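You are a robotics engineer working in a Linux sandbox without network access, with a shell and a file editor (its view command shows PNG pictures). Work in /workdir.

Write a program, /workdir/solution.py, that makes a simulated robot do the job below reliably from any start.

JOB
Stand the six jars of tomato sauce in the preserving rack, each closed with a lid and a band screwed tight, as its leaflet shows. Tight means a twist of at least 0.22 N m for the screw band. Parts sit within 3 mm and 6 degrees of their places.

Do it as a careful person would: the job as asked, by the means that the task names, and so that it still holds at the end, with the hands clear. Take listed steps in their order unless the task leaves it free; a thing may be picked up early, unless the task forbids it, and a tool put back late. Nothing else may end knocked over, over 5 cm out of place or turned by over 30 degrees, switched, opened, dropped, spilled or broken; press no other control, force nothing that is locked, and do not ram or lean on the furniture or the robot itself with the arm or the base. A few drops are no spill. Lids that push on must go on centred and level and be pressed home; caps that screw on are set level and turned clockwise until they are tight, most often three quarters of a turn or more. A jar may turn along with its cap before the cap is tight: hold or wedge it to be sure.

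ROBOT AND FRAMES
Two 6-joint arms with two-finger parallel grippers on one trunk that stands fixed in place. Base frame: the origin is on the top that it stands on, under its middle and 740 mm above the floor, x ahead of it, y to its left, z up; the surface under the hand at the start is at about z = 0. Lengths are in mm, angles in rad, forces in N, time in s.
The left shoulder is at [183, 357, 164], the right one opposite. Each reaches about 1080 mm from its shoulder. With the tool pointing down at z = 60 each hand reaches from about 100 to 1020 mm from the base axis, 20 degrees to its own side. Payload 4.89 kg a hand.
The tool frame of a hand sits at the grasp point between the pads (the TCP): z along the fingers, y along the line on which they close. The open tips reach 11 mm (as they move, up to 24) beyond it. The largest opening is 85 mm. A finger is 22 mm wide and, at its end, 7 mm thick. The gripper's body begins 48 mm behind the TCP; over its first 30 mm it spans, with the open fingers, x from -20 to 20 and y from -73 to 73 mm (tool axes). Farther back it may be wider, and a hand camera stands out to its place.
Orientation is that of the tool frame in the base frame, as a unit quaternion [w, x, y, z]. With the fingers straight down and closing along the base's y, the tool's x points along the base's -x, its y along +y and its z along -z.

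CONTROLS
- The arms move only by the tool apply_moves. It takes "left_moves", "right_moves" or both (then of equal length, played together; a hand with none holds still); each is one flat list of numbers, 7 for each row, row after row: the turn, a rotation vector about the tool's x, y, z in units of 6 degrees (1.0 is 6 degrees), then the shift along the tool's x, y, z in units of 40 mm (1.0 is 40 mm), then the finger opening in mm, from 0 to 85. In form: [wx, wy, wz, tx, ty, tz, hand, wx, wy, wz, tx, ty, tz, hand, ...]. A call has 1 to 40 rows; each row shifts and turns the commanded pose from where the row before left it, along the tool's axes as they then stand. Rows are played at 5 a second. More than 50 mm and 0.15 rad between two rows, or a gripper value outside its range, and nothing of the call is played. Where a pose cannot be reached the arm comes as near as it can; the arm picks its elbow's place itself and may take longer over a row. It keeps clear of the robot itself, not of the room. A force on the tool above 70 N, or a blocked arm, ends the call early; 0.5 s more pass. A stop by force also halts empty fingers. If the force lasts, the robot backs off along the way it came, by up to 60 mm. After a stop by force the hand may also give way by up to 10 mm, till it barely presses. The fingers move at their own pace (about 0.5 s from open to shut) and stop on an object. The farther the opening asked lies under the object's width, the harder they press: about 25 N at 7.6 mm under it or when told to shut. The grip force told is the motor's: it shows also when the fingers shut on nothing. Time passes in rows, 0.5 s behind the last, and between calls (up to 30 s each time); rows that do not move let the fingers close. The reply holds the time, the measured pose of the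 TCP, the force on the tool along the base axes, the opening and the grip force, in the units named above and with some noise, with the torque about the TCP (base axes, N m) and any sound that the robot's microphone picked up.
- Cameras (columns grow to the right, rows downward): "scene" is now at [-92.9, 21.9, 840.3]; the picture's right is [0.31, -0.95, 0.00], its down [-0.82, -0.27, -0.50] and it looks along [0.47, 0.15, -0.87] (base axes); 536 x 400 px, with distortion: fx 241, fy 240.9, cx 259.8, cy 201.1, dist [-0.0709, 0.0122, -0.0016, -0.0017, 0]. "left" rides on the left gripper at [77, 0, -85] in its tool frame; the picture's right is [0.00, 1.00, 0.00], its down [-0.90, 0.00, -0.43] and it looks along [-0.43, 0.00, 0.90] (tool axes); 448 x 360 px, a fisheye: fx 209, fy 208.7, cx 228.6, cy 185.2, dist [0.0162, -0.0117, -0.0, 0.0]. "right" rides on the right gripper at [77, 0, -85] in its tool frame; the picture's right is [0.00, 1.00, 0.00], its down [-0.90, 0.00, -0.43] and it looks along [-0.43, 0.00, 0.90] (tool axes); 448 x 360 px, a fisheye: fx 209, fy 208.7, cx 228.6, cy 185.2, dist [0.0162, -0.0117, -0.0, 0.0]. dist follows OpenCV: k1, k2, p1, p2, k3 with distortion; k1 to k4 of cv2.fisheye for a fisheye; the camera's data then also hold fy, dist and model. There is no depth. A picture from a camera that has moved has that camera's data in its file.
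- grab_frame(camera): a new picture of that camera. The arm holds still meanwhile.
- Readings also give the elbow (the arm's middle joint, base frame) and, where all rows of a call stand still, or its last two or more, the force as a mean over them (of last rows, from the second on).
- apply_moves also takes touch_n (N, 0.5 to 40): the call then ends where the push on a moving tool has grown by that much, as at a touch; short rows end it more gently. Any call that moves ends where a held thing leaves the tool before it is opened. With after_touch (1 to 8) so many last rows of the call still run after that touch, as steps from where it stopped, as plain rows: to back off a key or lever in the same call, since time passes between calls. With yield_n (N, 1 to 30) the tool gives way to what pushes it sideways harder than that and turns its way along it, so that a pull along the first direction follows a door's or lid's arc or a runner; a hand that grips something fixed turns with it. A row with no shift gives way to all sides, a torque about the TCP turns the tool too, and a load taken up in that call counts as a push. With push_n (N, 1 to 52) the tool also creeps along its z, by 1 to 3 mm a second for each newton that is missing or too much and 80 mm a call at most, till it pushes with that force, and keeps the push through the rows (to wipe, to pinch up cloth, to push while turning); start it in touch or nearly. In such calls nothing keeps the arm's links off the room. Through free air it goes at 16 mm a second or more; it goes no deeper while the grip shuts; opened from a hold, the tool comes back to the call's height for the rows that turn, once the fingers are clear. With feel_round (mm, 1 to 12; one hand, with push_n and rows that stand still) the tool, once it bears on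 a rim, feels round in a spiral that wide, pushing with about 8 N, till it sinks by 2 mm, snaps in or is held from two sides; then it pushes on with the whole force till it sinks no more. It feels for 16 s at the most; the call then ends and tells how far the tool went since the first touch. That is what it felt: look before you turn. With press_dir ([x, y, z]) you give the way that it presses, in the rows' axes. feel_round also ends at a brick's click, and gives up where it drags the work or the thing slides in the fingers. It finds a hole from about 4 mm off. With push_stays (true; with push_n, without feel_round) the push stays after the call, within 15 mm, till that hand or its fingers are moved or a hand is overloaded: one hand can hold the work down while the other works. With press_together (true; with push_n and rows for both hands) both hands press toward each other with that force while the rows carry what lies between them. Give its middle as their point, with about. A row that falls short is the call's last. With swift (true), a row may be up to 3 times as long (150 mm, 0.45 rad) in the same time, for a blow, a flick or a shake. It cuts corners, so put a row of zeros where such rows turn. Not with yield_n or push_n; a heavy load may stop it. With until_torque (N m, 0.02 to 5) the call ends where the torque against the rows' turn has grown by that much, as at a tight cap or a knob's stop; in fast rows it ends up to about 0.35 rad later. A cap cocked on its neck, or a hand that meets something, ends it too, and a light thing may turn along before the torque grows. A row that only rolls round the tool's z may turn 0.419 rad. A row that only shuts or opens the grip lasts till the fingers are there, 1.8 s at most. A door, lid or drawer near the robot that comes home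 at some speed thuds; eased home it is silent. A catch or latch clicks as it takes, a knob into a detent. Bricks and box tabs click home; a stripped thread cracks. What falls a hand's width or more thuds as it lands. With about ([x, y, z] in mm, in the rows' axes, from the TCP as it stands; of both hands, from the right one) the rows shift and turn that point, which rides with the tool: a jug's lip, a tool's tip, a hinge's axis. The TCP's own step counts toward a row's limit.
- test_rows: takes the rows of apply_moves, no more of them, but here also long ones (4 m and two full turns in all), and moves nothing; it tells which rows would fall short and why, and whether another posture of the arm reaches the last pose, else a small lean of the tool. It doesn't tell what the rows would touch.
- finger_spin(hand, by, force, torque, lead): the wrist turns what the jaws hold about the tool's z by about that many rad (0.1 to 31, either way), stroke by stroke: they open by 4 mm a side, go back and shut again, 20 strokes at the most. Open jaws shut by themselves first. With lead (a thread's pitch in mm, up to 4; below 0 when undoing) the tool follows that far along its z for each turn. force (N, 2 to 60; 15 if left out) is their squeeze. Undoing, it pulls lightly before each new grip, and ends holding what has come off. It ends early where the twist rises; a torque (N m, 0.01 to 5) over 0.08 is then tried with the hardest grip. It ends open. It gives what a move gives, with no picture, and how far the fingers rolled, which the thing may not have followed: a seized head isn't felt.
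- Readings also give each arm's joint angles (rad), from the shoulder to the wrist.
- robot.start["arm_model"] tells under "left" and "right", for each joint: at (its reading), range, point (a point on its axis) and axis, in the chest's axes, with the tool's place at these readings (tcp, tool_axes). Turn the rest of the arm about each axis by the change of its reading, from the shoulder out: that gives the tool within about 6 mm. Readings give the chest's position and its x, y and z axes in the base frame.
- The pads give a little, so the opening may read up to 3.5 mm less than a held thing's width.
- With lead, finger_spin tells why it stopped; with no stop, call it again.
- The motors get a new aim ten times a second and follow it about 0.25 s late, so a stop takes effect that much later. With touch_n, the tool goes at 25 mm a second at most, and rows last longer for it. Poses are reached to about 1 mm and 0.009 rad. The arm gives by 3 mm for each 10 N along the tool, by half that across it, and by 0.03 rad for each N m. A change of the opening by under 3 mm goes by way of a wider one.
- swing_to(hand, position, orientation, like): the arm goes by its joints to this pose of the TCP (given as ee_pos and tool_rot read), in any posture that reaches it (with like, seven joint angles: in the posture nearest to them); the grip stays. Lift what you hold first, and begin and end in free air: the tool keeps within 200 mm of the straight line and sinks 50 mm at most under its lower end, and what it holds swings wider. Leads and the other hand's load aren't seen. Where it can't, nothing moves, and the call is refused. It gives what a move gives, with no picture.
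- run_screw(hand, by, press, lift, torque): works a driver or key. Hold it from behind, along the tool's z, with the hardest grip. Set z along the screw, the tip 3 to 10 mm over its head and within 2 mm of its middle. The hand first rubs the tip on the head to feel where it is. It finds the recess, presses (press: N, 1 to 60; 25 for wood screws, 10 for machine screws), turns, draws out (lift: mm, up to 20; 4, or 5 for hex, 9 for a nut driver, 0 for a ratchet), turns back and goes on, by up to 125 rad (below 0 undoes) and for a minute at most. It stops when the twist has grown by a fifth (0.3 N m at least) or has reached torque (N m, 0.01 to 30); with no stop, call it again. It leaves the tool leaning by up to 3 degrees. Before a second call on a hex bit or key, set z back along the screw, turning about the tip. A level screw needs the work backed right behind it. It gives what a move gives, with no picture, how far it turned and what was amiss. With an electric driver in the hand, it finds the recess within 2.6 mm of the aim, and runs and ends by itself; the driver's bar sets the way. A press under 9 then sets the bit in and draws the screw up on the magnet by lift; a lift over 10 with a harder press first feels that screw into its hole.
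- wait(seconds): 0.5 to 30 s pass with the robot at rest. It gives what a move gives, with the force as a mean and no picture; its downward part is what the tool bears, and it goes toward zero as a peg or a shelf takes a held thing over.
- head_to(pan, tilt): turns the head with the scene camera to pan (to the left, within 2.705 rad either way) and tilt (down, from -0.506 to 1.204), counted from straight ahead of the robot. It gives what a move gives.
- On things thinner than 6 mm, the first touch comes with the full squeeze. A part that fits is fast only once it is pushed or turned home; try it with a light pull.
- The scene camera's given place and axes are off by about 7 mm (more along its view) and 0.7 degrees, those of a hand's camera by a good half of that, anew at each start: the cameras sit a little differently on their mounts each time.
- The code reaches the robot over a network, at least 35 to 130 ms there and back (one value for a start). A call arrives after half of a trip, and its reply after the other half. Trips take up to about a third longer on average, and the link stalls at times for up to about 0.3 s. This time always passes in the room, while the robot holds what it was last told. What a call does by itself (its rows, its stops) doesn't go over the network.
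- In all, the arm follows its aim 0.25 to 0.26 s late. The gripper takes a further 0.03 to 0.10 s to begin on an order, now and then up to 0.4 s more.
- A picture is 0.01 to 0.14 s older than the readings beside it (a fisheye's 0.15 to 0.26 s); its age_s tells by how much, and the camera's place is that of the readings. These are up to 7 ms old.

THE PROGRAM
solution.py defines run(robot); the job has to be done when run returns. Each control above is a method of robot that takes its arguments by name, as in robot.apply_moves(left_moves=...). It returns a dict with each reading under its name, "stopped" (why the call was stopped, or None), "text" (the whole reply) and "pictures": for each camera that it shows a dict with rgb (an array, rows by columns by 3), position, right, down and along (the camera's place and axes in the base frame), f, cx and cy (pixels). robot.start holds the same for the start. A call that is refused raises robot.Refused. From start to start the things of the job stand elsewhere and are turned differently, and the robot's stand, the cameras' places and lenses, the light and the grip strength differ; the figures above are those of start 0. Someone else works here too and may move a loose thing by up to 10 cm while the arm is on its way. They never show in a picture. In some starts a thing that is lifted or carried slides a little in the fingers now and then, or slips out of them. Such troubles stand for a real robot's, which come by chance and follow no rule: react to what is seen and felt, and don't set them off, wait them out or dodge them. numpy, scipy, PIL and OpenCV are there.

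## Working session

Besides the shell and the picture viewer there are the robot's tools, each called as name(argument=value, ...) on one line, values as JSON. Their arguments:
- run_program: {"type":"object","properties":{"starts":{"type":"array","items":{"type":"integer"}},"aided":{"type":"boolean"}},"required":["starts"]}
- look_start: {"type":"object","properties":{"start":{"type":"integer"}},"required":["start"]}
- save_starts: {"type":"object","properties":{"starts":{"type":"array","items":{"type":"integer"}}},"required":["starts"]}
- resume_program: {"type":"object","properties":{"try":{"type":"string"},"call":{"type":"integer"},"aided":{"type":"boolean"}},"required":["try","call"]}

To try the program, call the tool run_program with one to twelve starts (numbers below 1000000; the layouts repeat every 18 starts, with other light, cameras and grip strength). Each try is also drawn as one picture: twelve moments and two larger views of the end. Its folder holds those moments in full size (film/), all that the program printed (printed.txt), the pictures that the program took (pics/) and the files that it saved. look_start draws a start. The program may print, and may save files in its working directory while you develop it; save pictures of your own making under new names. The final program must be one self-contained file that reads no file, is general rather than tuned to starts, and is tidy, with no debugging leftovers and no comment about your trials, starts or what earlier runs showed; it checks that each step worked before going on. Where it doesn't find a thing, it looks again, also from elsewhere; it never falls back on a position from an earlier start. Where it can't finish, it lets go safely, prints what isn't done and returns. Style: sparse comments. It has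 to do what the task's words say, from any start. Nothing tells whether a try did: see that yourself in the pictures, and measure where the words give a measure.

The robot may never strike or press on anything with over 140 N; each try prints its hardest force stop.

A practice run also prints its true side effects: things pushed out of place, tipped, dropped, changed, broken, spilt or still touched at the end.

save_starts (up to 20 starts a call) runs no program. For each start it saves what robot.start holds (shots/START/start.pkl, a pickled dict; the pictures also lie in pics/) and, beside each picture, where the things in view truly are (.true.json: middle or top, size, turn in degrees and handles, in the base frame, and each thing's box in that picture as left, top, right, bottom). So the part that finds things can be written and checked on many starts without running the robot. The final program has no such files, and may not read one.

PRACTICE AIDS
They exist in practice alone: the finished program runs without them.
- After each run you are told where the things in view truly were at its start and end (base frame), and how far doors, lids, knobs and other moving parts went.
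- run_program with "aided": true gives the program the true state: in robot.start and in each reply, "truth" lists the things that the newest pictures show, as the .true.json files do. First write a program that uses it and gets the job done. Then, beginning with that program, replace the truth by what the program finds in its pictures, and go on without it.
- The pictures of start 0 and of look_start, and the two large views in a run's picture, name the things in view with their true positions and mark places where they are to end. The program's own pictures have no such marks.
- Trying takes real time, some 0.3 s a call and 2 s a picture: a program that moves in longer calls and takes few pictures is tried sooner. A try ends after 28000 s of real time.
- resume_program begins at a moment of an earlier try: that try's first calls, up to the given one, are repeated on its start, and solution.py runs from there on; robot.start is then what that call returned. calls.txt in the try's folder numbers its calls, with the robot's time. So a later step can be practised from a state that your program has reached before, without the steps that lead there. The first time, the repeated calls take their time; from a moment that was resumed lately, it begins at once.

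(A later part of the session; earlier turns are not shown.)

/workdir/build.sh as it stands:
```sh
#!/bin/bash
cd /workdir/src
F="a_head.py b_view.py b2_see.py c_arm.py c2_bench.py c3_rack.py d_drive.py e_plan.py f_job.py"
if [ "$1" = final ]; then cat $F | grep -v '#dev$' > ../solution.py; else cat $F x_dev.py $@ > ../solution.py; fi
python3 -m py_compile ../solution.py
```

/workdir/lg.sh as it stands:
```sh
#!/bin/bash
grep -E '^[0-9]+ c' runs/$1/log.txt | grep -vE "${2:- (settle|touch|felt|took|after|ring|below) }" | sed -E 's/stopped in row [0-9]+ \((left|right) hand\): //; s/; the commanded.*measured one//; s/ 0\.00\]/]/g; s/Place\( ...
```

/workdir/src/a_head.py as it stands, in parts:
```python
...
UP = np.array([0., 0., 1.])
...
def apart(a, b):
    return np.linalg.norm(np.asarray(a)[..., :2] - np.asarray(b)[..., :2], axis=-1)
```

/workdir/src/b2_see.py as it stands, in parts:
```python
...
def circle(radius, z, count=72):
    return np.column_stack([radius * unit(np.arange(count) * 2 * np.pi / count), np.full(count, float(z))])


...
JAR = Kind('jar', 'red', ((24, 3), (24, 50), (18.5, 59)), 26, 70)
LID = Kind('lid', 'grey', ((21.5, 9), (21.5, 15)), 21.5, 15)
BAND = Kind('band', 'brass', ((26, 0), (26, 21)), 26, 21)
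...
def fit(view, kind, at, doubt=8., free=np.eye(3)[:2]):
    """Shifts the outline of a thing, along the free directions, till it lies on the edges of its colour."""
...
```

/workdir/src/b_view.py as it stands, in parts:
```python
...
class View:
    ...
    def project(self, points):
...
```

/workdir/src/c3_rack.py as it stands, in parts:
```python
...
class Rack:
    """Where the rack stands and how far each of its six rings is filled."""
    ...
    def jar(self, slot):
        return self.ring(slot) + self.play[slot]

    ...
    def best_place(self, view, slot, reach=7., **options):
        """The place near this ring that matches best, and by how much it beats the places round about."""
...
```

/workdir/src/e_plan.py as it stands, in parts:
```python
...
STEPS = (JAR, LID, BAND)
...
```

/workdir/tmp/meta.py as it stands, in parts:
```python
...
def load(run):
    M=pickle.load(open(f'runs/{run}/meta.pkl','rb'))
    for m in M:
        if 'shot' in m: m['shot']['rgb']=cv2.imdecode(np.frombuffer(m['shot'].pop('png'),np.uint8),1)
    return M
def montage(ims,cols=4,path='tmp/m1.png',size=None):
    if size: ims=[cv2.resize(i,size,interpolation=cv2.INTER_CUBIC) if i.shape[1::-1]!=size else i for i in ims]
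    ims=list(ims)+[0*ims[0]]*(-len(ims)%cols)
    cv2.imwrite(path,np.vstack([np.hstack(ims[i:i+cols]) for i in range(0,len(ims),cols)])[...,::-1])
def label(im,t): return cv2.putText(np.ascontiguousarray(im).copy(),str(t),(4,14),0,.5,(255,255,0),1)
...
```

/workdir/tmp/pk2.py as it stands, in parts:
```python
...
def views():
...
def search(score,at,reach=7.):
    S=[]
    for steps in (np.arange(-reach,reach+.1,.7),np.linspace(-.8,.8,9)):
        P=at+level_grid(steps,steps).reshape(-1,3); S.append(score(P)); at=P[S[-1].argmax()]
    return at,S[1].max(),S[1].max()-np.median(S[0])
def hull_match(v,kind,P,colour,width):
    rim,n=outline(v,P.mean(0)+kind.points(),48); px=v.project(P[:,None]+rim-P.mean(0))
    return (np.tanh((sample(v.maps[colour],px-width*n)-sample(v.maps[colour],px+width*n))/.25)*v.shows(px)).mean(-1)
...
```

```bash
cd /workdir && for s in 19 21 22 24 26 27 28 29 30 31 32 33; do echo == $s; cat runs/020_start$s/printed.txt | cut -c1-170 | sort | uniq -c | sort -rn | head -6; done; tail -25 runs/020_start27/calls.txt | cut -c1-200
```

```text
== 19
      4 a jar is no longer where it was; looking again
      1 Not done: 4 jars not fitted, 6 lids not fitted, 6 bands not fitted, 6 bands not tight
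      1 Giving up: no further step succeeds
== 21
      3 the right arm was stopped: right hand out of reach, approached as far as the arm can; looking again
      1 a jar is no longer where it was; looking again
      1 Not done: 1 jars not fitted, 6 lids not fitted, 6 bands not fitted, 6 bands not tight
      1 Giving up: no further step succeeds
== 22
      4 the right arm was stopped: stopped in row 3 (right hand): the held thing left the tool; the commanded pose is now the measured one; looking again
      1 the lid is not held as it should be; looking again
      1 a jar is no longer where it was; looking again
      1 Not done: 5 bands not fitted, 6 bands not tight
      1 Giving up: no further step succeeds
== 24
      2 the right arm was stopped: stopped in row 3 (right hand): the held thing left the tool; the commanded pose is now the measured one; looking again
      2 the right arm was stopped: stopped in row 1 (right hand): the held thing left the tool; the commanded pose is now the measured one; looking again
      1 the lid is not held as it should be; looking again
      1 a band does not get tight; looking again
      1 Not done: 4 bands not fitted, 5 bands not tight
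      1 Giving up: no further step succeeds
== 26
      3 a jar is no longer where it was; looking again
      1 the left arm was stopped: stopped in row 3 (left hand): the held thing left the tool; the commanded pose is now the measured one; looking again
      1 the left arm was stopped: stopped in row 2 (left hand): the force on the tool passed its limit at 85 N (the readings are from after the stop); the commanded pose is now t
      1 the left arm was stopped: stopped in row 2 (left hand): the force on the tool passed its limit at 84 N (the readings are from after the stop); the commanded pose is now t
      1 the left arm was stopped: stopped in row 2 (left hand): the force on the tool passed its limit at 70 N (the readings are from after the stop); the commanded pose is now t
      1 the band does not go into its place; looking again
== 27
      1 the right arm was stopped: stopped in row 2 (right hand): the force on the tool passed its limit at 73 N (the readings are from after the stop); the commanded pose is now
      1 the right arm was stopped: stopped in row 2 (right hand): the force on the tool passed its limit at 72 N (the readings are from after the stop); the commanded pose is now
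      1 the right arm was stopped: stopped in row 2 (right hand): the force on the tool passed its limit at 71 N (the readings are from after the stop); the commanded pose is now
      1 the jar is not held as it should be; looking again
      1 Not done: 4 jars not fitted, 6 lids not fitted, 6 bands not fitted, 6 bands not tight
      1 Giving up: the right arm was stopped: stopped in row 2 (right hand): the force on the tool passed its limit at 81 N (the readings are from after the stop); the commanded 
== 28
      3 the right arm was stopped: stopped in row 3 (right hand): the held thing left the tool; the commanded pose is now the measured one; looking again
      1 a band does not get tight; looking again
      1 Not done: 5 bands not fitted, 6 bands not tight
      1 Giving up: no further step succeeds
== 29
      2 the right arm was stopped: stopped in row 3 (right hand): the held thing left the tool; the commanded pose is now the measured one; looking again
      2 a jar is no longer where it was; looking again
      1 the right arm was stopped: stopped in row 1 (right hand): the held thing left the tool; the commanded pose is now the measured one; looking again
      1 the left arm was stopped: stopped in row 3 (left hand): the held thing left the tool; the commanded pose is now the measured one; looking again
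      1 Not done: 5 bands not fitted, 6 bands not tight
      1 Giving up: no further step succeeds
== 30
      3 the right arm was stopped: stopped in row 3 (right hand): the held thing left the tool; the commanded pose is now the measured one; looking again
      1 no place in the rack is found for the jar; looking again
      1 a jar is no longer where it was; looking again
      1 a band does not get tight; looking again
      1 Not done: 4 bands not fitted, 5 bands not tight
      1 Giving up: no further step succeeds
== 31
      3 the right arm was stopped: stopped in row 3 (right hand): the held thing left the tool; the commanded pose is now the measured one; looking again
      1 a band does not get tight; looking again
      1 Not done: 5 bands not fitted, 6 bands not tight
      1 Giving up: no further step succeeds
== 32
      7 the right arm was stopped: stopped in row 3 (right hand): the held thing left the tool; the commanded pose is now the measured one; looking again
      3 a band does not get tight; looking again
      1 Not done: 1 bands not fitted, 2 bands not tight
      1 Giving up: no further step succeeds
== 33
      5 the right arm was stopped: stopped in row 3 (right hand): the held thing left the tool; the commanded pose is now the measured one; looking again
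      1 the lid does not go into its place; looking again
      1 the left arm was stopped: stopped in row 8 (left hand): the held thing left the tool; the commanded pose is now the measured one; looking again
      1 Not done: 3 bands not fitted, 4 bands not tight
      1 Giving up: no further step succeeds
100 118.7 s apply_moves
101 119.7 s apply_moves
102 119.8 s grab_frame
103 121.0 s apply_moves
104 121.4 s test_rows
105 124.5 s apply_moves
106 125.7 s apply_moves
107 126.7 s apply_moves
108 127.9 s apply_moves
109 128.3 s test_rows
110 129.5 s apply_moves
111 130.7 s apply_moves
112 131.7 s apply_moves
113 132.8 s apply_moves
114 133.2 s test_rows
115 134.6 s apply_moves
116 135.8 s apply_moves
117 136.7 s apply_moves
118 137.6 s apply_moves
119 138.7 s apply_moves
120 139.1 s test_rows
121 140.3 s apply_moves
122 141.5 s apply_moves
123 142.4 s apply_moves
124 143.4 s apply_moves
```

```bash
cd /workdir && grep -hE " (held|lowered|TROUBLE|took|transfer) " runs/020_start*/log.txt runs/014_start*/log.txt | awk '/ held /{h=$0} / lowered /{ if ($5>1.5 || $5<-1.5) print h "  ||  " $0} /TROUBLE/{ if ($0 !~ /left the tool|no longer|get tight/) print}' | cut -c1-160 | head -90
```

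```text
201 c154 p18 TROUBLE the right arm was stopped: right hand out of reach, approached as far as the arm can
321 c246 p38 TROUBLE the right arm was stopped: right hand out of reach, approached as far as the arm can
383 c294 p48 TROUBLE the right arm was stopped: right hand out of reach, approached as far as the arm can
347 c264 p32 TROUBLE the lid is not held as it should be
221 c171 p19 held ([1.94 -2.60] 0.141)  ||  229 c178 p19 lowered 6.57 [-0.24 -1.18 6.57]
417 c336 p30 TROUBLE the lid is not held as it should be
520 c423 p43 held ([0.26 -0.33] 0.859)  ||  526 c427 p43 lowered 2.2 [0.27 0.82 2.20]
318 c243 p45 held ([5.95 -1.36] 0.25)  ||  323 c247 p45 lowered 5.7 [0.85 -0.84 5.70]
793 c591 p73 held ([0.20 0.15] 0.938)  ||  801 c597 p73 lowered 4 [1.10 -0.70 4.00]
924 c684 p86 held ([-2.41 0.10] 0.938)  ||  932 c690 p86 lowered -2.9 [0.06 0.50 -2.90]
932 c690 p86 TROUBLE the band does not go into its place
939 c695 p86 TROUBLE the left arm was stopped: stopped in row 2 (left hand): the force on the tool passed its limit at 70 N (the readings are from after the sto
946 c701 p86 TROUBLE the left arm was stopped: stopped in row 2 (left hand): the force on the tool passed its limit at 84 N (the readings are from after the sto
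952 c707 p86 TROUBLE the left arm was stopped: stopped in row 2 (left hand): the force on the tool passed its limit at 85 N (the readings are from after the sto
120 c102 p13 TROUBLE the jar is not held as it should be
127 c107 p13 TROUBLE the right arm was stopped: stopped in row 2 (right hand): the force on the tool passed its limit at 73 N (the readings are from after the s
132 c112 p13 TROUBLE the right arm was stopped: stopped in row 2 (right hand): the force on the tool passed its limit at 71 N (the readings are from after the s
138 c118 p13 TROUBLE the right arm was stopped: stopped in row 2 (right hand): the force on the tool passed its limit at 72 N (the readings are from after the s
347 c246 p35 TROUBLE no place in the rack is found for the jar
672 c489 p59 held ([-0.09 -0.66] 0.844)  ||  678 c494 p59 lowered 4.5 [0.13 0.04 4.50]
751 c540 p63 held ([0.00 0.92] 0.766)  ||  757 c545 p63 lowered 4.7 [0.77 0.50 4.70]
498 c395 p36 held ([-0.33 0.78] 0.656)  ||  506 c401 p36 lowered 4.9 [0.16 -0.56 4.90]
1783 c1371 p137 held ([0.08 0.50] 0.734)  ||  1789 c1376 p137 lowered 4.7 [0.04 0.14 4.70]
1881 c1439 p142 held ([-0.01 0.47] 0.594)  ||  1889 c1446 p142 lowered 4.6 [-0.20 0.22 4.60]
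246 c194 p21 held ([1.48 -0.21] 0.484)  ||  270 c201 p21 lowered 3.8 [2.17 -4.34 3.80]
270 c201 p21 TROUBLE the lid does not go into its place
563 c428 p43 held ([0.66 0.35] 0.906)  ||  569 c433 p43 lowered 4.7 [0.59 -0.03 4.70]
798 c602 p61 held ([0.55 -0.33] 0.812)  ||  804 c607 p61 lowered 4.9 [0.39 0.69 4.90]
502 c427 p55 held ([-0.30 0.49] 0.797)  ||  509 c434 p55 lowered 4.8 [-0.04 0.30 4.80]
676 c552 p66 held ([-0.35 0.24] 0.812)  ||  682 c557 p66 lowered 4.9 [-0.79 -0.30 4.90]
812 c651 p73 held ([0.37 0.75] 0.797)  ||  818 c656 p73 lowered 5.1 [-0.11 -0.04 5.10]
446 c367 p44 held ([0.59 0.33] 0.891)  ||  453 c372 p44 lowered 4.5 [0.38 -0.16 4.50]
415 c322 p44 held ([1.52 0.96] 0.531)  ||  440 c331 p44 lowered 3.4 [-0.72 -0.90 3.40]
440 c331 p44 TROUBLE the lid does not go into its place
415 c322 p44 held ([1.52 0.96] 0.531)  ||  449 c337 p44 lowered 3.1 [-0.17 0.24 3.10]
608 c460 p60 TROUBLE no loose lid is to be seen
646 c489 p67 TROUBLE no loose lid is to be seen
685 c521 p75 TROUBLE no loose lid is to be seen
724 c553 p83 TROUBLE no loose lid is to be seen
60 c52 p10 held ([6.97 0.25] 0.156)  ||  68 c59 p10 lowered 7 [0.16 -0.17 7.00]
879 c665 p70 held ([0.61 0.55] 0.984)  ||  887 c672 p70 lowered 4.6 [0.51 -0.26 4.60]
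992 c742 p77 held ([1.13 0.05] 0.766)  ||  1000 c749 p77 lowered 4.7 [-0.55 0.45 4.70]
```

```bash
cd /workdir && tail -22 runs/020_start27/log.txt | cut -c1-210; python3 - <<'E'
import sys; sys.path.insert(0,'tmp'); from meta import *
M=load('020_start27'); 
for i in (11,12,13):
    r=M[i]['reading']; print(i,r['right_opening'],r['right_ee_pos'],r['right_finger_force'],[ (t['name'],t['centre']) for t in M[i]['truth'] if 'sauce' in t['name']])
montage([label(M[i]['shot']['rgb'],i) for i in (9,11,12,13)],2,size=(560,450))
E
```

```text
78 c64 p10 pick jar [453.31 190.08 -0.00] ([-1.21 -0.78 0.00] 0.875 [-1.91 -0.70])
84 c70 p10 settle [-0.09 1.10 -0.30] [0.31 -0.40 0.10] [0.01 0.60 0.20] [0.31 -0.70 -0.10]
86 c72 p10 took 51.3 34.5 [-0.90 0.30 1.80] [0.50 0.00 62.39]
90 c77 p11 held ([-1.20 -0.15] 0.547)
90 c77 p11 measure 0.00463 0.633 [0.00 -0.40 0.00]
90 c77 p11 seat 0 [397.05 65.04 66.00 -0.09 0.00] [448.50 109.50 96.00 -0.09 0.00] ([0.00 -0.40 0.00] [-0.03 -0.31])
96 c83 p11 settle [0.95 -0.09 0.51] [-0.35 0.71 0.81] [-0.15 0.51 -0.69] [-0.05 -0.39 0.81]
99 c84 p11 touch stopped in row 9 (right hand): the force on the tool changed by as much as was asked; the commanded pose now lies on the row's line, as far along as the tool got [397.80 64.10 66.80] [-0.20 0.2
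99 c84 p11 lowered 0.405 [0.25 -0.49 0.41]
102 c86 p11 transfer right 0 4.03 [425.27 284.84 62.00 1.05 0.00] Place(at=array([278.86,  74.98,   0.  ]), slot=2)
106 c90 p12 pick jar [425.27 284.84 -0.00] ([-0.16 -0.42 0.00] 0.875 [-0.89 -0.59])
111 c95 p12 settle [-0.71 1.69 1.40] [-0.91 0.89 0.40] [-0.31 0.09 0.30] [-0.31 0.09 0.30]
113 c97 p12 took 51.9 34.6 [-0.40 -0.40 0.00] [-0.14 -0.00 61.40]
120 c102 p13 TROUBLE the jar is not held as it should be
127 c107 p13 STOPPED stopped in row 2 (right hand): the force on the tool passed its limit at 73 N (the readings are from after the stop); the commanded pose is now the measured one
127 c107 p13 TROUBLE the right arm was stopped: stopped in row 2 (right hand): the force on the tool passed its limit at 73 N (the readings are from after the stop); the commanded pose is now the measured one
132 c112 p13 STOPPED stopped in row 2 (right hand): the force on the tool passed its limit at 71 N (the readings are from after the stop); the commanded pose is now the measured one
132 c112 p13 TROUBLE the right arm was stopped: stopped in row 2 (right hand): the force on the tool passed its limit at 71 N (the readings are from after the stop); the commanded pose is now the measured one
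138 c118 p13 STOPPED stopped in row 2 (right hand): the force on the tool passed its limit at 72 N (the readings are from after the stop); the commanded pose is now the measured one
138 c118 p13 TROUBLE the right arm was stopped: stopped in row 2 (right hand): the force on the tool passed its limit at 72 N (the readings are from after the stop); the commanded pose is now the measured one
143 c124 p13 STOPPED stopped in row 2 (right hand): the force on the tool passed its limit at 81 N (the readings are from after the stop); the commanded pose is now the measured one
143 c124 p13 end real 193.1 cpu 9.21
11 51.3 [447.1, 108.9, 95.3] 34.8 [('sauce jar', [371.0, 474.0, 35.0]), ('sauce jar', [341.0, 104.0, 39.0]), ('sauce jar', [448.0, 109.0, 68.0]), ('sauce jar', [129.0, 262.0, 35.0]), ('sauce jar', [590.0, 370.0, 35.0]), ('sauce jar', [426.0, 285.0, 35.0])]
12 70.4 [453.8, 335.6, 133.3] 0.0 [('sauce jar', [371.0, 474.0, 35.0]), ('sauce jar', [341.0, 104.0, 39.0]), ('sauce jar', [398.0, 64.0, 39.0]), ('sauce jar', [129.0, 262.0, 35.0]), ('sauce jar', [590.0, 370.0, 35.0]), ('sauce jar', [426.0, 285.0, 35.0])]
13 43.6 [236.4, 127.6, 95.9] 32.9 [('sauce jar', [371.0, 474.0, 35.0]), ('sauce jar', [341.0, 104.0, 39.0]), ('sauce jar', [398.0, 64.0, 39.0]), ('sauce jar', [129.0, 262.0, 35.0]), ('sauce jar', [590.0, 370.0, 35.0]), ('sauce jar', [227.0, 129.0, 42.0])]
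```

View /workdir/tmp/m1.png

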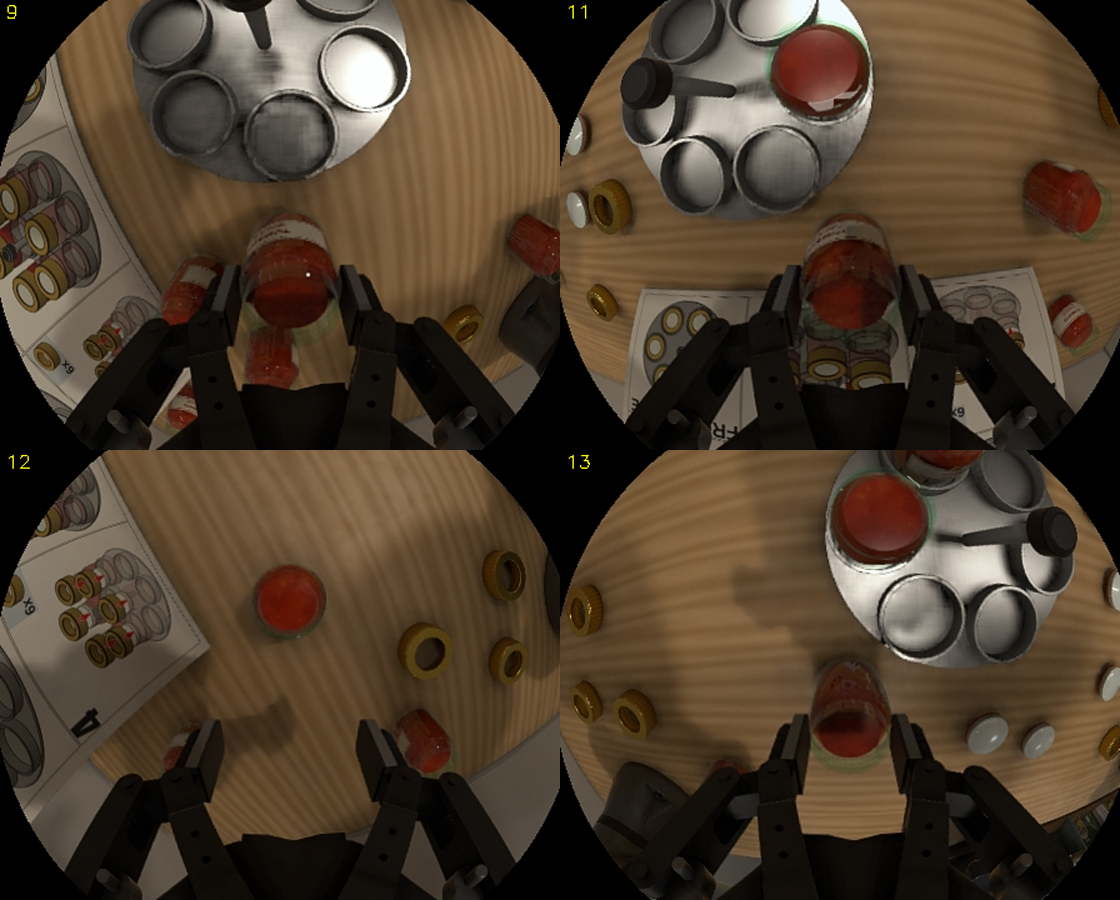

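```bash
cd /workdir && ./build.sh && cat > tmp/pk3.py <<'E'
import sys; sys.path.insert(0,'tmp'); from pk2 import *
for kind in (JAR,LID,BAND):
    V=[(n,at,t,vw(m)) for n,k,at,t,m in views() if k==kind.name]
    here=np.array([apart(at,t)<7 for n,at,t,v in V]); print(kind.name,len(V),here.sum())
    def rep(name,f):
        R=[f(v,at) for n,at,t,v in V]; e=np.array([apart(r[0],t) for r,(n,at,t,v) in zip(R,V)])[here]; s=np.array([r[1] for r in R]); u=np.array([r[2] for r in R])
        print(' ',name,'err',np.percentile(e,[50,90,100]).round(2),'score',np.percentile(s[here],[0,5,50]).round(2),'absent',s[~here].round(2),V[np.flatnonzero(here)[e.argmax()]][0])
    def old(v,at):
        s=fit(v,kind,at,7); return (s.at,s.support,0) if s else (at,0,0)
    rep('old',old)
    for w in (1,1.5,2.2):
        rep(f'hull {w}',lambda v,at:search(lambda P:hull_match(v,kind,P,kind.colour,w),at))
    def both(v,at):
        a,s,u=search(lambda P:hull_match(v,kind,P,kind.colour,1.5),at); f=fit(v,kind,a,2)
        return (f.at if f and f.support>.6 else a),s,u
    rep('both',both)
E
python3 tmp/pk3.py
```

```text
jar 125 121
  old err [1.01 2.08 5.01] score [0.22 0.38 0.75] absent [0. 0. 0. 0.] 020_start19:p21
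  hull 1 err [0.95 1.63 2.12] score [0.54 0.59 0.75] absent [0.01 0.01 0.   0.01] 013_start10:p8
  hull 1.5 err [0.88 1.63 2.47] score [0.64 0.67 0.87] absent [0.01 0.02 0.   0.01] 013_start2:p28
  hull 2.2 err [1.06 1.98 3.69] score [0.68 0.7  0.95] absent [0.01 0.02 0.   0.01] 013_start2:p28
  both err [0.97 1.74 2.47] score [0.64 0.67 0.87] absent [0.01 0.02 0.   0.01] 013_start2:p28
lid 104 104
  old err [0.67 1.32 2.16] score [0.95 1.   1.  ] absent [] 020_start28:p30
  hull 1 err [0.69 1.34 2.03] score [0.89 0.94 0.97] absent [] 020_start28:p30
  hull 1.5 err [0.65 1.21 2.23] score [0.96 0.98 0.99] absent [] 020_start28:p30
  hull 2.2 err [0.68 1.24 2.29] score [0.99 0.99 1.  ] absent [] 020_start28:p30
  both err [0.67 1.33 2.16] score [0.96 0.98 0.99] absent [] 020_start28:p30
band 47 25
  old err [0.65 0.99 1.3 ] score [0.58 0.68 0.95] absent [0.88 1.   1.   1.   1.   1.   1.   1.   0.95 0.84 1.   0.92 1.   0.89 1.   0.97 1.   1.   1.   1.   0.97 1.  ] 020_start24:p42
  hull 1 err [0.61 1.16 1.41] score [0.67 0.81 0.99] absent [0.98 0.99 1.   0.99 1.   1.   1.   0.99 0.99 0.99 1.   0.99 0.99 0.99 0.99 0.99 1.   0.99 1.   1.   0.99 0.99] 014_start0:p71
  hull 1.5 err [0.67 1.22 1.44] score [0.71 0.85 1.  ] absent [1.   1.   1.   1.   1.   1.   1.   1.   1.   1.   1.   1.   1.   1.   0.99 1.   1.   1.   1.   1.   1.   1.  ] 014_start2:p63
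  hull 2.2 err [0.86 1.54 2.77] score [0.74 0.87 1.  ] absent [1.   1.   1.   1.   1.   1.   1.   1.   1.   1.   1.   1.   1.   1.   0.99 1.   1.   1.   1.   1.   1.   1.  ] 014_start7:p73
  both err [0.66 1.11 1.27] score [0.71 0.85 1.  ] absent [1.   1.   1.   1.   1.   1.   1.   1.   1.   1.   1.   1.   1.   1.   0.99 1.   1.   1.   1.   1.   1.   1.  ] 020_start24:p42
```

```bash
cd /workdir && cat > tmp/hv.py <<'E'
import sys; sys.path.insert(0,'tmp'); from pk2 import *
f='tmp/heldviews.pkl'
if not os.path.exists(f):
    out=[]
    for d in sorted(glob.glob('runs/01[34]_*')+glob.glob('runs/020_*')):
        M=load(d[5:]); L=[l.split() for l in open(d+'/log.txt') if len(l.split())>4]
        for i,w in enumerate(L):
            if w[3]=='held':
                m=M[int(w[2][1:])]; low=next((float(x[4]) for x in L[i:i+14] if x[3]=='lowered' and x[2]==w[2]),np.nan)
                out.append((d[5:]+':'+w[2],low,{k:m[k] for k in('shot','mount','tint','held','reading','cam','truth')}))
    pickle.dump(out,open(f,'wb'))
H=pickle.load(open(f,'rb')); K={k.name:k for k in STEPS}
for kind in STEPS:
    R=[]
    for n,low,m in H:
        if m['held'][0]!=kind.name: continue
        v=vw(m); foot=m['held'][1]; dz=np.arange(-10,14,.25)
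        S=hull_match(v,kind,foot-dz[:,None]*UP,kind.colour,1.5)
        R.append((n,low,dz[S.argmax()],S.max()))
    A=np.array([r[1:] for r in R]); norm=(np.abs(A[:,0])<1.5)|((kind is BAND)&(np.abs(A[:,0]-4.7)<.8))
    print(kind.name,len(R),'dz',np.percentile(A[norm,1],[0,5,50,95,100]),'score',np.percentile(A[norm,2],[0,5,50]).round(2))
    for r,ok in zip(R,norm):
        if not ok or abs(r[2])>2: print('   ',r[0],np.round(r[1:],2))
E
python3 tmp/hv.py
```

```text
jar 159 dz [-1.75 -1.    0.5   6.95 13.5 ] score [0.4  0.45 0.59]
    013_start0:p9 [nan 1.  0.6]
    013_start0:p10 [nan 1.5 0.6]
    013_start0:p13 [nan 0.5 0.6]
    013_start0:p23 [ nan 0.25 0.58]
    013_start0:p27 [ nan 0.25 0.62]
    013_start0:p28 [ nan 7.75 0.73]
    013_start0:p31 [ nan 6.   0.59]
    013_start0:p32 [ nan 6.25 0.71]
    013_start0:p35 [ nan 5.5  0.73]
    013_start0:p36 [ nan 6.   0.74]
    013_start0:p38 [ nan 8.25 0.82]
    013_start0:p41 [ nan 3.   0.65]
    013_start0:p42 [ nan 8.25 0.5 ]
    013_start0:p44 [ nan 6.25 0.57]
    013_start10:p9 [ nan 1.   0.67]
    013_start10:p13 [ nan 1.   0.48]
    013_start10:p17 [ nan 0.   0.61]
    013_start10:p18 [ nan 0.75 0.55]
    013_start10:p21 [ nan 0.75 0.71]
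    013_start10:p22 [ nan 2.75 0.73]
    013_start10:p25 [ nan 2.   0.57]
    013_start10:p26 [ nan 1.   0.65]
    013_start10:p31 [ nan 1.5  0.46]
    013_start2:p7 [ nan 0.   0.52]
    013_start2:p11 [ nan 0.25 0.66]
    013_start2:p12 [nan 0.5 0.7]
    013_start2:p15 [ nan 1.5  0.59]
    013_start2:p16 [  nan -0.5   0.53]
    013_start2:p21 [ nan 1.25 0.66]
    013_start2:p25 [ nan 1.   0.74]
    013_start2:p29 [  nan -1.25  0.56]
    013_start2:p30 [  nan -0.5   0.64]
    014_start0:p9 [  nan -0.75  0.55]
    014_start0:p12 [  nan -0.5   0.61]
    014_start0:p15 [ nan 0.25 0.74]
    014_start0:p18 [  nan -1.5   0.58]
    014_start0:p21 [ nan 6.   0.69]
    014_start0:p22 [-0.09  7.25  0.77]
    014_start0:p33 [ nan 1.75 0.57]
    014_start0:p34 [-0.11  2.5   0.85]
    014_start2:p7 [  nan -1.25  0.49]
    014_start2:p10 [  nan -0.5   0.67]
    014_start2:p13 [  nan -0.5   0.62]
    014_start2:p16 [ nan 0.   0.67]
    014_start2:p19 [ nan 1.75 0.81]
    014_start2:p22 [  nan -1.    0.59]
    014_start5:p8 [ nan 0.75 0.49]
    014_start5:p11 [ nan 0.5  0.41]
    014_start5:p14 [ nan 0.75 0.54]
    014_start5:p17 [  nan -1.5   0.43]
    014_start5:p20 [ nan 0.25 0.54]
    014_start5:p21 [  nan -0.25  0.51]
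    014_start5:p25 [ nan 2.5  0.37]
    014_start7:p9 [  nan -1.25  0.48]
    014_start7:p10 [7.   6.75 0.64]
    014_start7:p12 [ nan 0.25 0.44]
    014_start7:p15 [ nan 0.25 0.58]
    014_start7:p16 [ nan 0.25 0.6 ]
    014_start7:p20 [  nan -0.5   0.33]
    014_start7:p23 [ nan 0.   0.59]
    014_start7:p26 [ nan 3.25 0.61]
    014_start7:p27 [-0.08  2.5   0.63]
    020_start21:p15 [-0.09  3.    0.61]
    020_start21:p17 [0.35 7.5  0.5 ]
    020_start24:p13 [0.4  2.5  0.79]
    020_start24:p19 [ 6.57 13.75  0.33]
    020_start26:p45 [5.7  5.25 0.75]
    020_start28:p19 [0.08 6.75 0.77]
    020_start29:p9 [0.   2.5  0.67]
    020_start29:p38 [0.21 5.   0.63]
    020_start30:p26 [  nan -1.25  0.64]
    020_start30:p30 [ nan 4.75 0.59]
    020_start30:p32 [ nan 4.75 0.57]
    020_start30:p34 [ nan 6.25 0.68]
    020_start31:p15 [ nan 0.75 0.5 ]
    020_start31:p19 [-0.01 13.5   0.58]
    020_start32:p15 [0.   3.75 0.69]
    020_start32:p17 [0.4  9.5  0.51]
    020_start32:p19 [0.2  3.   0.62]
    020_start33:p19 [-0.07 13.    0.53]
lid 157 dz [-2.25 -0.9   0.5   1.9   2.75] score [0.51 0.64 0.79]
    013_start0:p47 [  nan -1.    0.79]
    013_start0:p48 [ nan -0.5  0.7]
    013_start0:p53 [ nan -0.5  0.8]
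    013_start0:p54 [  nan -0.75  0.74]
    013_start0:p59 [  nan -0.25  0.76]
    013_start0:p60 [ nan 0.25 0.7 ]
    013_start0:p62 [  nan -0.25  0.73]
    013_start0:p64 [ nan 0.5  0.76]
    013_start0:p75 [ nan 0.75 0.9 ]
    013_start0:p76 [ nan 0.5  0.74]
    013_start0:p81 [ nan 0.5  0.87]
    013_start0:p82 [ nan 0.75 0.78]
    013_start0:p84 [ nan 2.   0.87]
    013_start0:p86 [ nan 1.5  0.89]
    013_start0:p98 [ nan 0.75 0.84]
    013_start0:p109 [ nan 1.   0.85]
    013_start0:p110 [  nan -0.75  0.74]
    013_start0:p112 [ nan 1.   0.85]
    013_start10:p35 [ nan 0.25 0.83]
    013_start10:p39 [  nan -0.25  0.83]
    013_start10:p40 [  nan -0.75  0.69]
    013_start10:p43 [ nan 0.   0.81]
    013_start10:p44 [ nan 1.25 0.91]
    013_start10:p56 [ nan 0.75 0.82]
    013_start10:p60 [ nan 0.5  0.81]
    013_start10:p64 [  nan -0.25  0.8 ]
    013_start10:p65 [ nan 0.75 0.83]
    013_start10:p81 [ nan 1.   0.82]
    013_start2:p33 [ nan 1.   0.84]
    013_start2:p37 [ nan 1.   0.82]
    013_start2:p41 [ nan 0.5  0.75]
    013_start2:p42 [ nan 0.5  0.75]
    013_start2:p47 [ nan 0.5  0.86]
    013_start2:p51 [ nan 0.75 0.89]
    013_start2:p52 [ nan 1.   0.82]
    013_start2:p54 [nan 0.5 0.8]
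    013_start2:p56 [ nan 0.75 0.82]
    013_start2:p68 [ nan 0.75 0.77]
    013_start2:p69 [nan 0.5 0.8]
    013_start2:p72 [ nan 0.25 0.81]
    014_start0:p36 [  nan -0.5   0.82]
    014_start0:p39 [  nan -0.5   0.85]
    014_start0:p42 [  nan -0.5   0.82]
    014_start0:p45 [  nan -0.25  0.81]
    014_start0:p48 [ nan 0.25 0.87]
    014_start0:p51 [  nan -0.25  0.84]
    014_start2:p25 [ nan 0.5  0.87]
    014_start2:p28 [ nan 0.5  0.89]
    014_start2:p31 [ nan 0.5  0.89]
    014_start2:p34 [  nan -0.25  0.82]
    014_start2:p37 [ nan 0.75 0.89]
    014_start2:p40 [ nan 0.75 0.8 ]
    014_start5:p28 [ nan 0.25 0.87]
    014_start5:p31 [ nan 0.   0.82]
    014_start5:p40 [ nan 0.   0.68]
    014_start5:p43 [ nan 0.   0.85]
    014_start5:p44 [3.4  3.   0.73]
    014_start5:p53 [ nan 0.   0.75]
    014_start5:p56 [ nan 0.5  0.81]
    014_start5:p59 [ nan 2.75 0.88]
    014_start5:p60 [0.42 2.25 0.79]
    014_start7:p29 [ nan 0.25 0.84]
    014_start7:p32 [  nan -0.25  0.75]
    014_start7:p35 [ nan 0.5  0.82]
    014_start7:p38 [ nan 0.   0.71]
    014_start7:p41 [ nan 0.5  0.86]
    014_start7:p44 [ nan 0.   0.76]
    020_start24:p41 [0.1  2.25 0.88]
    020_start26:p53 [ nan 1.5  0.83]
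    020_start30:p47 [-0.1  -2.25  0.73]
    020_start30:p51 [-0.1   2.75  0.9 ]
    020_start30:p55 [-0.2   2.25  0.84]
    020_start33:p21 [3.8  3.5  0.71]
band 72 dz [-0.5  -0.25  1.    2.21  2.75] score [0.72 0.75 0.87]
    013_start10:p85 [ nan 1.75 0.93]
    013_start10:p98 [ nan 0.25 0.9 ]
    013_start10:p99 [ nan 0.75 0.8 ]
    013_start10:p113 [ nan 0.25 0.97]
    013_start10:p114 [ nan 1.5  0.82]
    013_start10:p116 [4.4  2.25 0.8 ]
    013_start2:p76 [ nan 1.5  0.98]
    013_start2:p77 [5.2  2.25 0.94]
    013_start2:p89 [ nan 0.5  0.93]
    014_start0:p54 [  nan -0.75  0.96]
    014_start0:p60 [  nan -0.75  0.95]
    014_start0:p65 [ nan 0.   0.94]
    014_start0:p72 [ nan 0.   0.96]
    014_start0:p80 [  nan -0.5   0.97]
    014_start0:p88 [nan 0.  0.9]
    014_start0:p89 [ nan 0.25 0.71]
    014_start2:p43 [ nan 0.25 0.98]
    014_start2:p49 [ nan 1.   0.98]
    014_start2:p54 [ nan 1.   0.98]
    014_start2:p59 [ nan 1.   0.99]
    014_start2:p66 [ nan 0.75 1.  ]
    014_start2:p73 [ nan 0.5  0.97]
    014_start7:p47 [ nan 1.   0.93]
    014_start7:p52 [ nan 0.25 0.95]
    014_start7:p58 [ nan 0.5  0.94]
    014_start7:p64 [ nan 0.25 0.8 ]
    014_start7:p69 [ nan 0.75 0.89]
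    014_start7:p76 [ nan 1.25 0.93]
    020_start24:p43 [2.2  0.75 0.9 ]
    020_start26:p86 [-2.9  -2.5   0.92]
    020_start33:p65 [-0.7   2.75  0.92]
```

```bash
cd /workdir && for s in 22 24 33; do echo == $s; ./lg.sh 020_start$s " (settle|felt|after|ring|below|measure|seat|twist|locate|touch) " | grep -B4 -A3 -E "not held|row 8|SOUND" | cut -c1-170; done; grep -h SOUND runs/0[12]*/log.txt | cut -d' ' -f4- | sort | uniq -c | sort -rn | head; ./lg.sh 020_start30 " (settle|felt|after|ring|below|twist|touch|took) " | sed -n 32,62p
```

```text
== 22
334 c252 p31 lid pressed 0.8
336 c254 p31 transfer left 0 4.16 [232.72 -76.39 30.50 0.52] [209.62,  53.83 slot=3)
340 c258 p32 pick lid [232.72 -76.39] ([0.74 0.52] 1 [0.46 0.14])
347 c264 p32 took 28.9 0.1 [0.30 -0.40 0.20] [0.21 0.00 30.00]
347 c264 p32 TROUBLE the lid is not held as it should be
392 c300 p40 survey 8 690.0 740.0 [273.05 77.17] 22.5 (0 5 6) [-0.00 0.00 0.00 -0.41 -0.23 0.18] [-0.00 0.00 0.00 3.31 -1.89 -3.34]
392 c300 p40 transfer right 0 3.99 [167.50 -85.91 30.50 0.79] [209.77,  50.96 slot=3)
397 c304 p41 pick lid [167.50 -85.91] ([0.39 0.45] 1 [-0.11 0.53])
== 24
403 c323 p29 lid pressed 0.7
405 c325 p29 transfer right 0 6.25 [148.17 -234.20 29.91 1.57 0.25] [388.34,   4.36 slot=1)
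410 c329 p30 pick lid [148.17 -238.90] ([-0.62 0.18] 1 [0.54 1.28])
416 c335 p30 took 42.6 30.6 [-0.50 -0.10 0.50] [-2.68 0.00 30.17]
417 c336 p30 TROUBLE the lid is not held as it should be
418 c337 p30 STOPPED the held thing left the tool
466 c377 p39 survey 9 540.0 790.0 [385.18 -65.14] 26 (0 1 6) [-0.00 -0.00 -0.01 0.70 2.12 -2.83] [0.00 0.00 -0.00 -0.54 -1.06 -2.37]
466 c377 p39 transfer right 0 6.14 [138.37 -233.11 29.91 1.57 0.25] [389.96,   3.19 slot=1)
== 33
242 c173 p24 transfer left 0 7.91 [298.36 496.54 62.00 0.26] [364.59,  -7.79 slot=5)
246 c177 p25 pick jar [298.36 496.54 -0.00] ([0.03 1.34] 0.828 [-0.61 -0.11])
262 c188 p26 held ([-1.25 -0.28] 0.672)
262 c188 p26 measure 0.0156 0.842 [-0.50 -7.80]
262 c188 p26 seat 5 [364.59 -7.79 66.00 -0.68] [417.44 -50.58 96.00 -0.68] False
267 c193 p27 locate 7.18 0.625 3.07 (0.506 0.434 0.522 0.568 0.578 0.456)
267 c193 p27 rack found [311.74 27.83] 19
272 c197 p28 held ([-0.57 -0.13] 0.656)
272 c197 p28 measure 0.00864 0.954 [0.20 0.90]
272 c197 p28 seat 5 [363.43 -17.11 66.00 -0.72] [414.75 -61.72 96.00 -0.72] ([0.20 0.90] [-1.06 -0.27])
281 c204 p28 lowered -0.000477 [0.43 1.04 -0.00]
284 c206 p28 transfer left 0 9.61 [85.58 263.43 59.55 -1.57 0.65] [247.17,   6.43 slot=3)
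288 c210 p29 pick jar [85.58 270.69 -0.00] ([-0.47 -0.59] 0.938 [0.10 -0.90])
305 c223 p30 held ([0.33 1.04] 0.438)
305 c223 p30 measure 0.0103 0.194 [-6.70 6.80]
305 c223 p30 seat 3 [240.30 4.07 63.55 -2.81 0.65] [240.30 4.07 93.55 -2.81 0.65] False
313 c228 p31 locate 0.862 0.391 2.87 (0.235 0.278 0.301 0.549 0.249 0.0204)
313 c228 p31 rack found [312.93 27.79] 18.5
321 c232 p32 held ([-0.07 1.12] 0.484)
321 c232 p32 measure 0.0171 0.161 [7.80 -3.10]
321 c232 p32 seat 3 [241.08 3.75 63.55 -2.82 0.65] [241.08 3.75 93.55 -2.82 0.65] False
329 c237 p33 locate 1.23 0.328 2.74 (0.208 0.293 0.329 0.577 0.251 0.0321)
329 c237 p33 rack found [312.65 27.61] 18.5
338 c241 p34 held ([0.29 0.44] 0.422)
338 c241 p34 measure 0.0175 0.207 [-6.10 6.50]
338 c241 p34 seat 3 [240.80 3.57 63.55 -2.82 0.65] [240.80 3.57 93.55 -2.82 0.65] False
347 c246 p35 locate 0.624 0.359 2.78 (0.247 0.282 0.295 0.513 0.249 0.0273)
347 c246 p35 rack found [312.56 26.62] 18.5
347 c246 p35 TROUBLE no place in the rack is found for the jar
355 c252 p35 lowered 0.609 [-0.33 0.73 0.61]
400 c287 p43 locate 1.69 0.672 3.61 (0.329 0.26 0.47 0.19 0.353 0.271)
```

```bash
cd /workdir && cat > tmp/t8.py <<'E'
import sys; sys.path.insert(0,'tmp'); from pk import *
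def rk(m):
    r=Rack(); r.at,r.turn,r.filled,r.play=m['rack'][0].copy(),m['rack'][1],m['rack'][2],m['rack'][3].copy(); return r
if __name__=='__main__':
    M=load('020_start30'); ims=[]
    for i in (30,31,32,34):
        m=M[i]; v=vw(m); r=rk(m); im=cv2.resize(v.rgb,None,fx=1.25,fy=1.25)
        t=[t for t in m['truth'] if 'rack' in t['name']][0]; print(i,r.at,np.degrees(r.turn),t['centre'],t['yaw'])
        for s in range(6):
            a,u=r.best_place(v,s); print('  ',s,r.filled[s],(a-r.jar(s)).round(1),round(u,2))
        for p in v.project(r.jar(3)+circle(29,20,24))*1.25: cv2.circle(im,tuple(p.astype(int)),1,(0,255,0))
        ims.append(label(im,i))
    montage(ims,2)
E
python3 tmp/t8.py
```

```text
30 [311.94  28.73   0.  ] 19.0 [313.0, 29.0, 52.0] -101.0
   0 1 [-2.7 -1.8  0. ] 0.21
   1 1 [-0.2  0.5  0. ] 0.26
   2 1 [ 0.  -1.8  0. ] 0.5
   3 0 [-6.7  6.8  0. ] 0.19
   4 1 [-2.1  1.7  0. ] 0.46
   5 1 [ 1.6 -1.6  0. ] 0.25
31 [311.94  28.73   0.  ] 19.0 [313.0, 29.0, 52.0] -101.0
   0 1 [-2.3 -2.1  0. ] 0.34
   1 1 [ 0.2 -2.1  0. ] 0.45
   2 1 [ 1.9 -2.8  0. ] 0.45
   3 0 [1.  0.2 0. ] 0.69
   4 1 [0.  0.5 0. ] 0.37
   5 1 [ 7.8 -4.6  0. ] 0.03
32 [312.93  27.79   0.  ] 18.5 [313.0, 29.0, 52.0] -101.0
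   0 1 [-4.5 -0.7  0. ] 0.21
   1 1 [-1.6  1.6  0. ] 0.26
   2 1 [-1.4 -1.9  0. ] 0.49
   3 0 [ 7.8 -3.1  0. ] 0.16
   4 1 [-3.7  4.   0. ] 0.47
   5 1 [1.6 0.9 0. ] 0.26
34 [312.65  27.61   0.  ] 18.5 [313.0, 29.0, 52.0] -101.0
   0 1 [-4.9 -0.7  0. ] 0.21
   1 1 [-1.6  2.1  0. ] 0.26
   2 1 [-0.9 -1.   0. ] 0.49
   3 0 [-6.1  6.5  0. ] 0.21
   4 1 [-3.5  4.2  0. ] 0.5
   5 1 [1.4 1.1 0. ] 0.26
```

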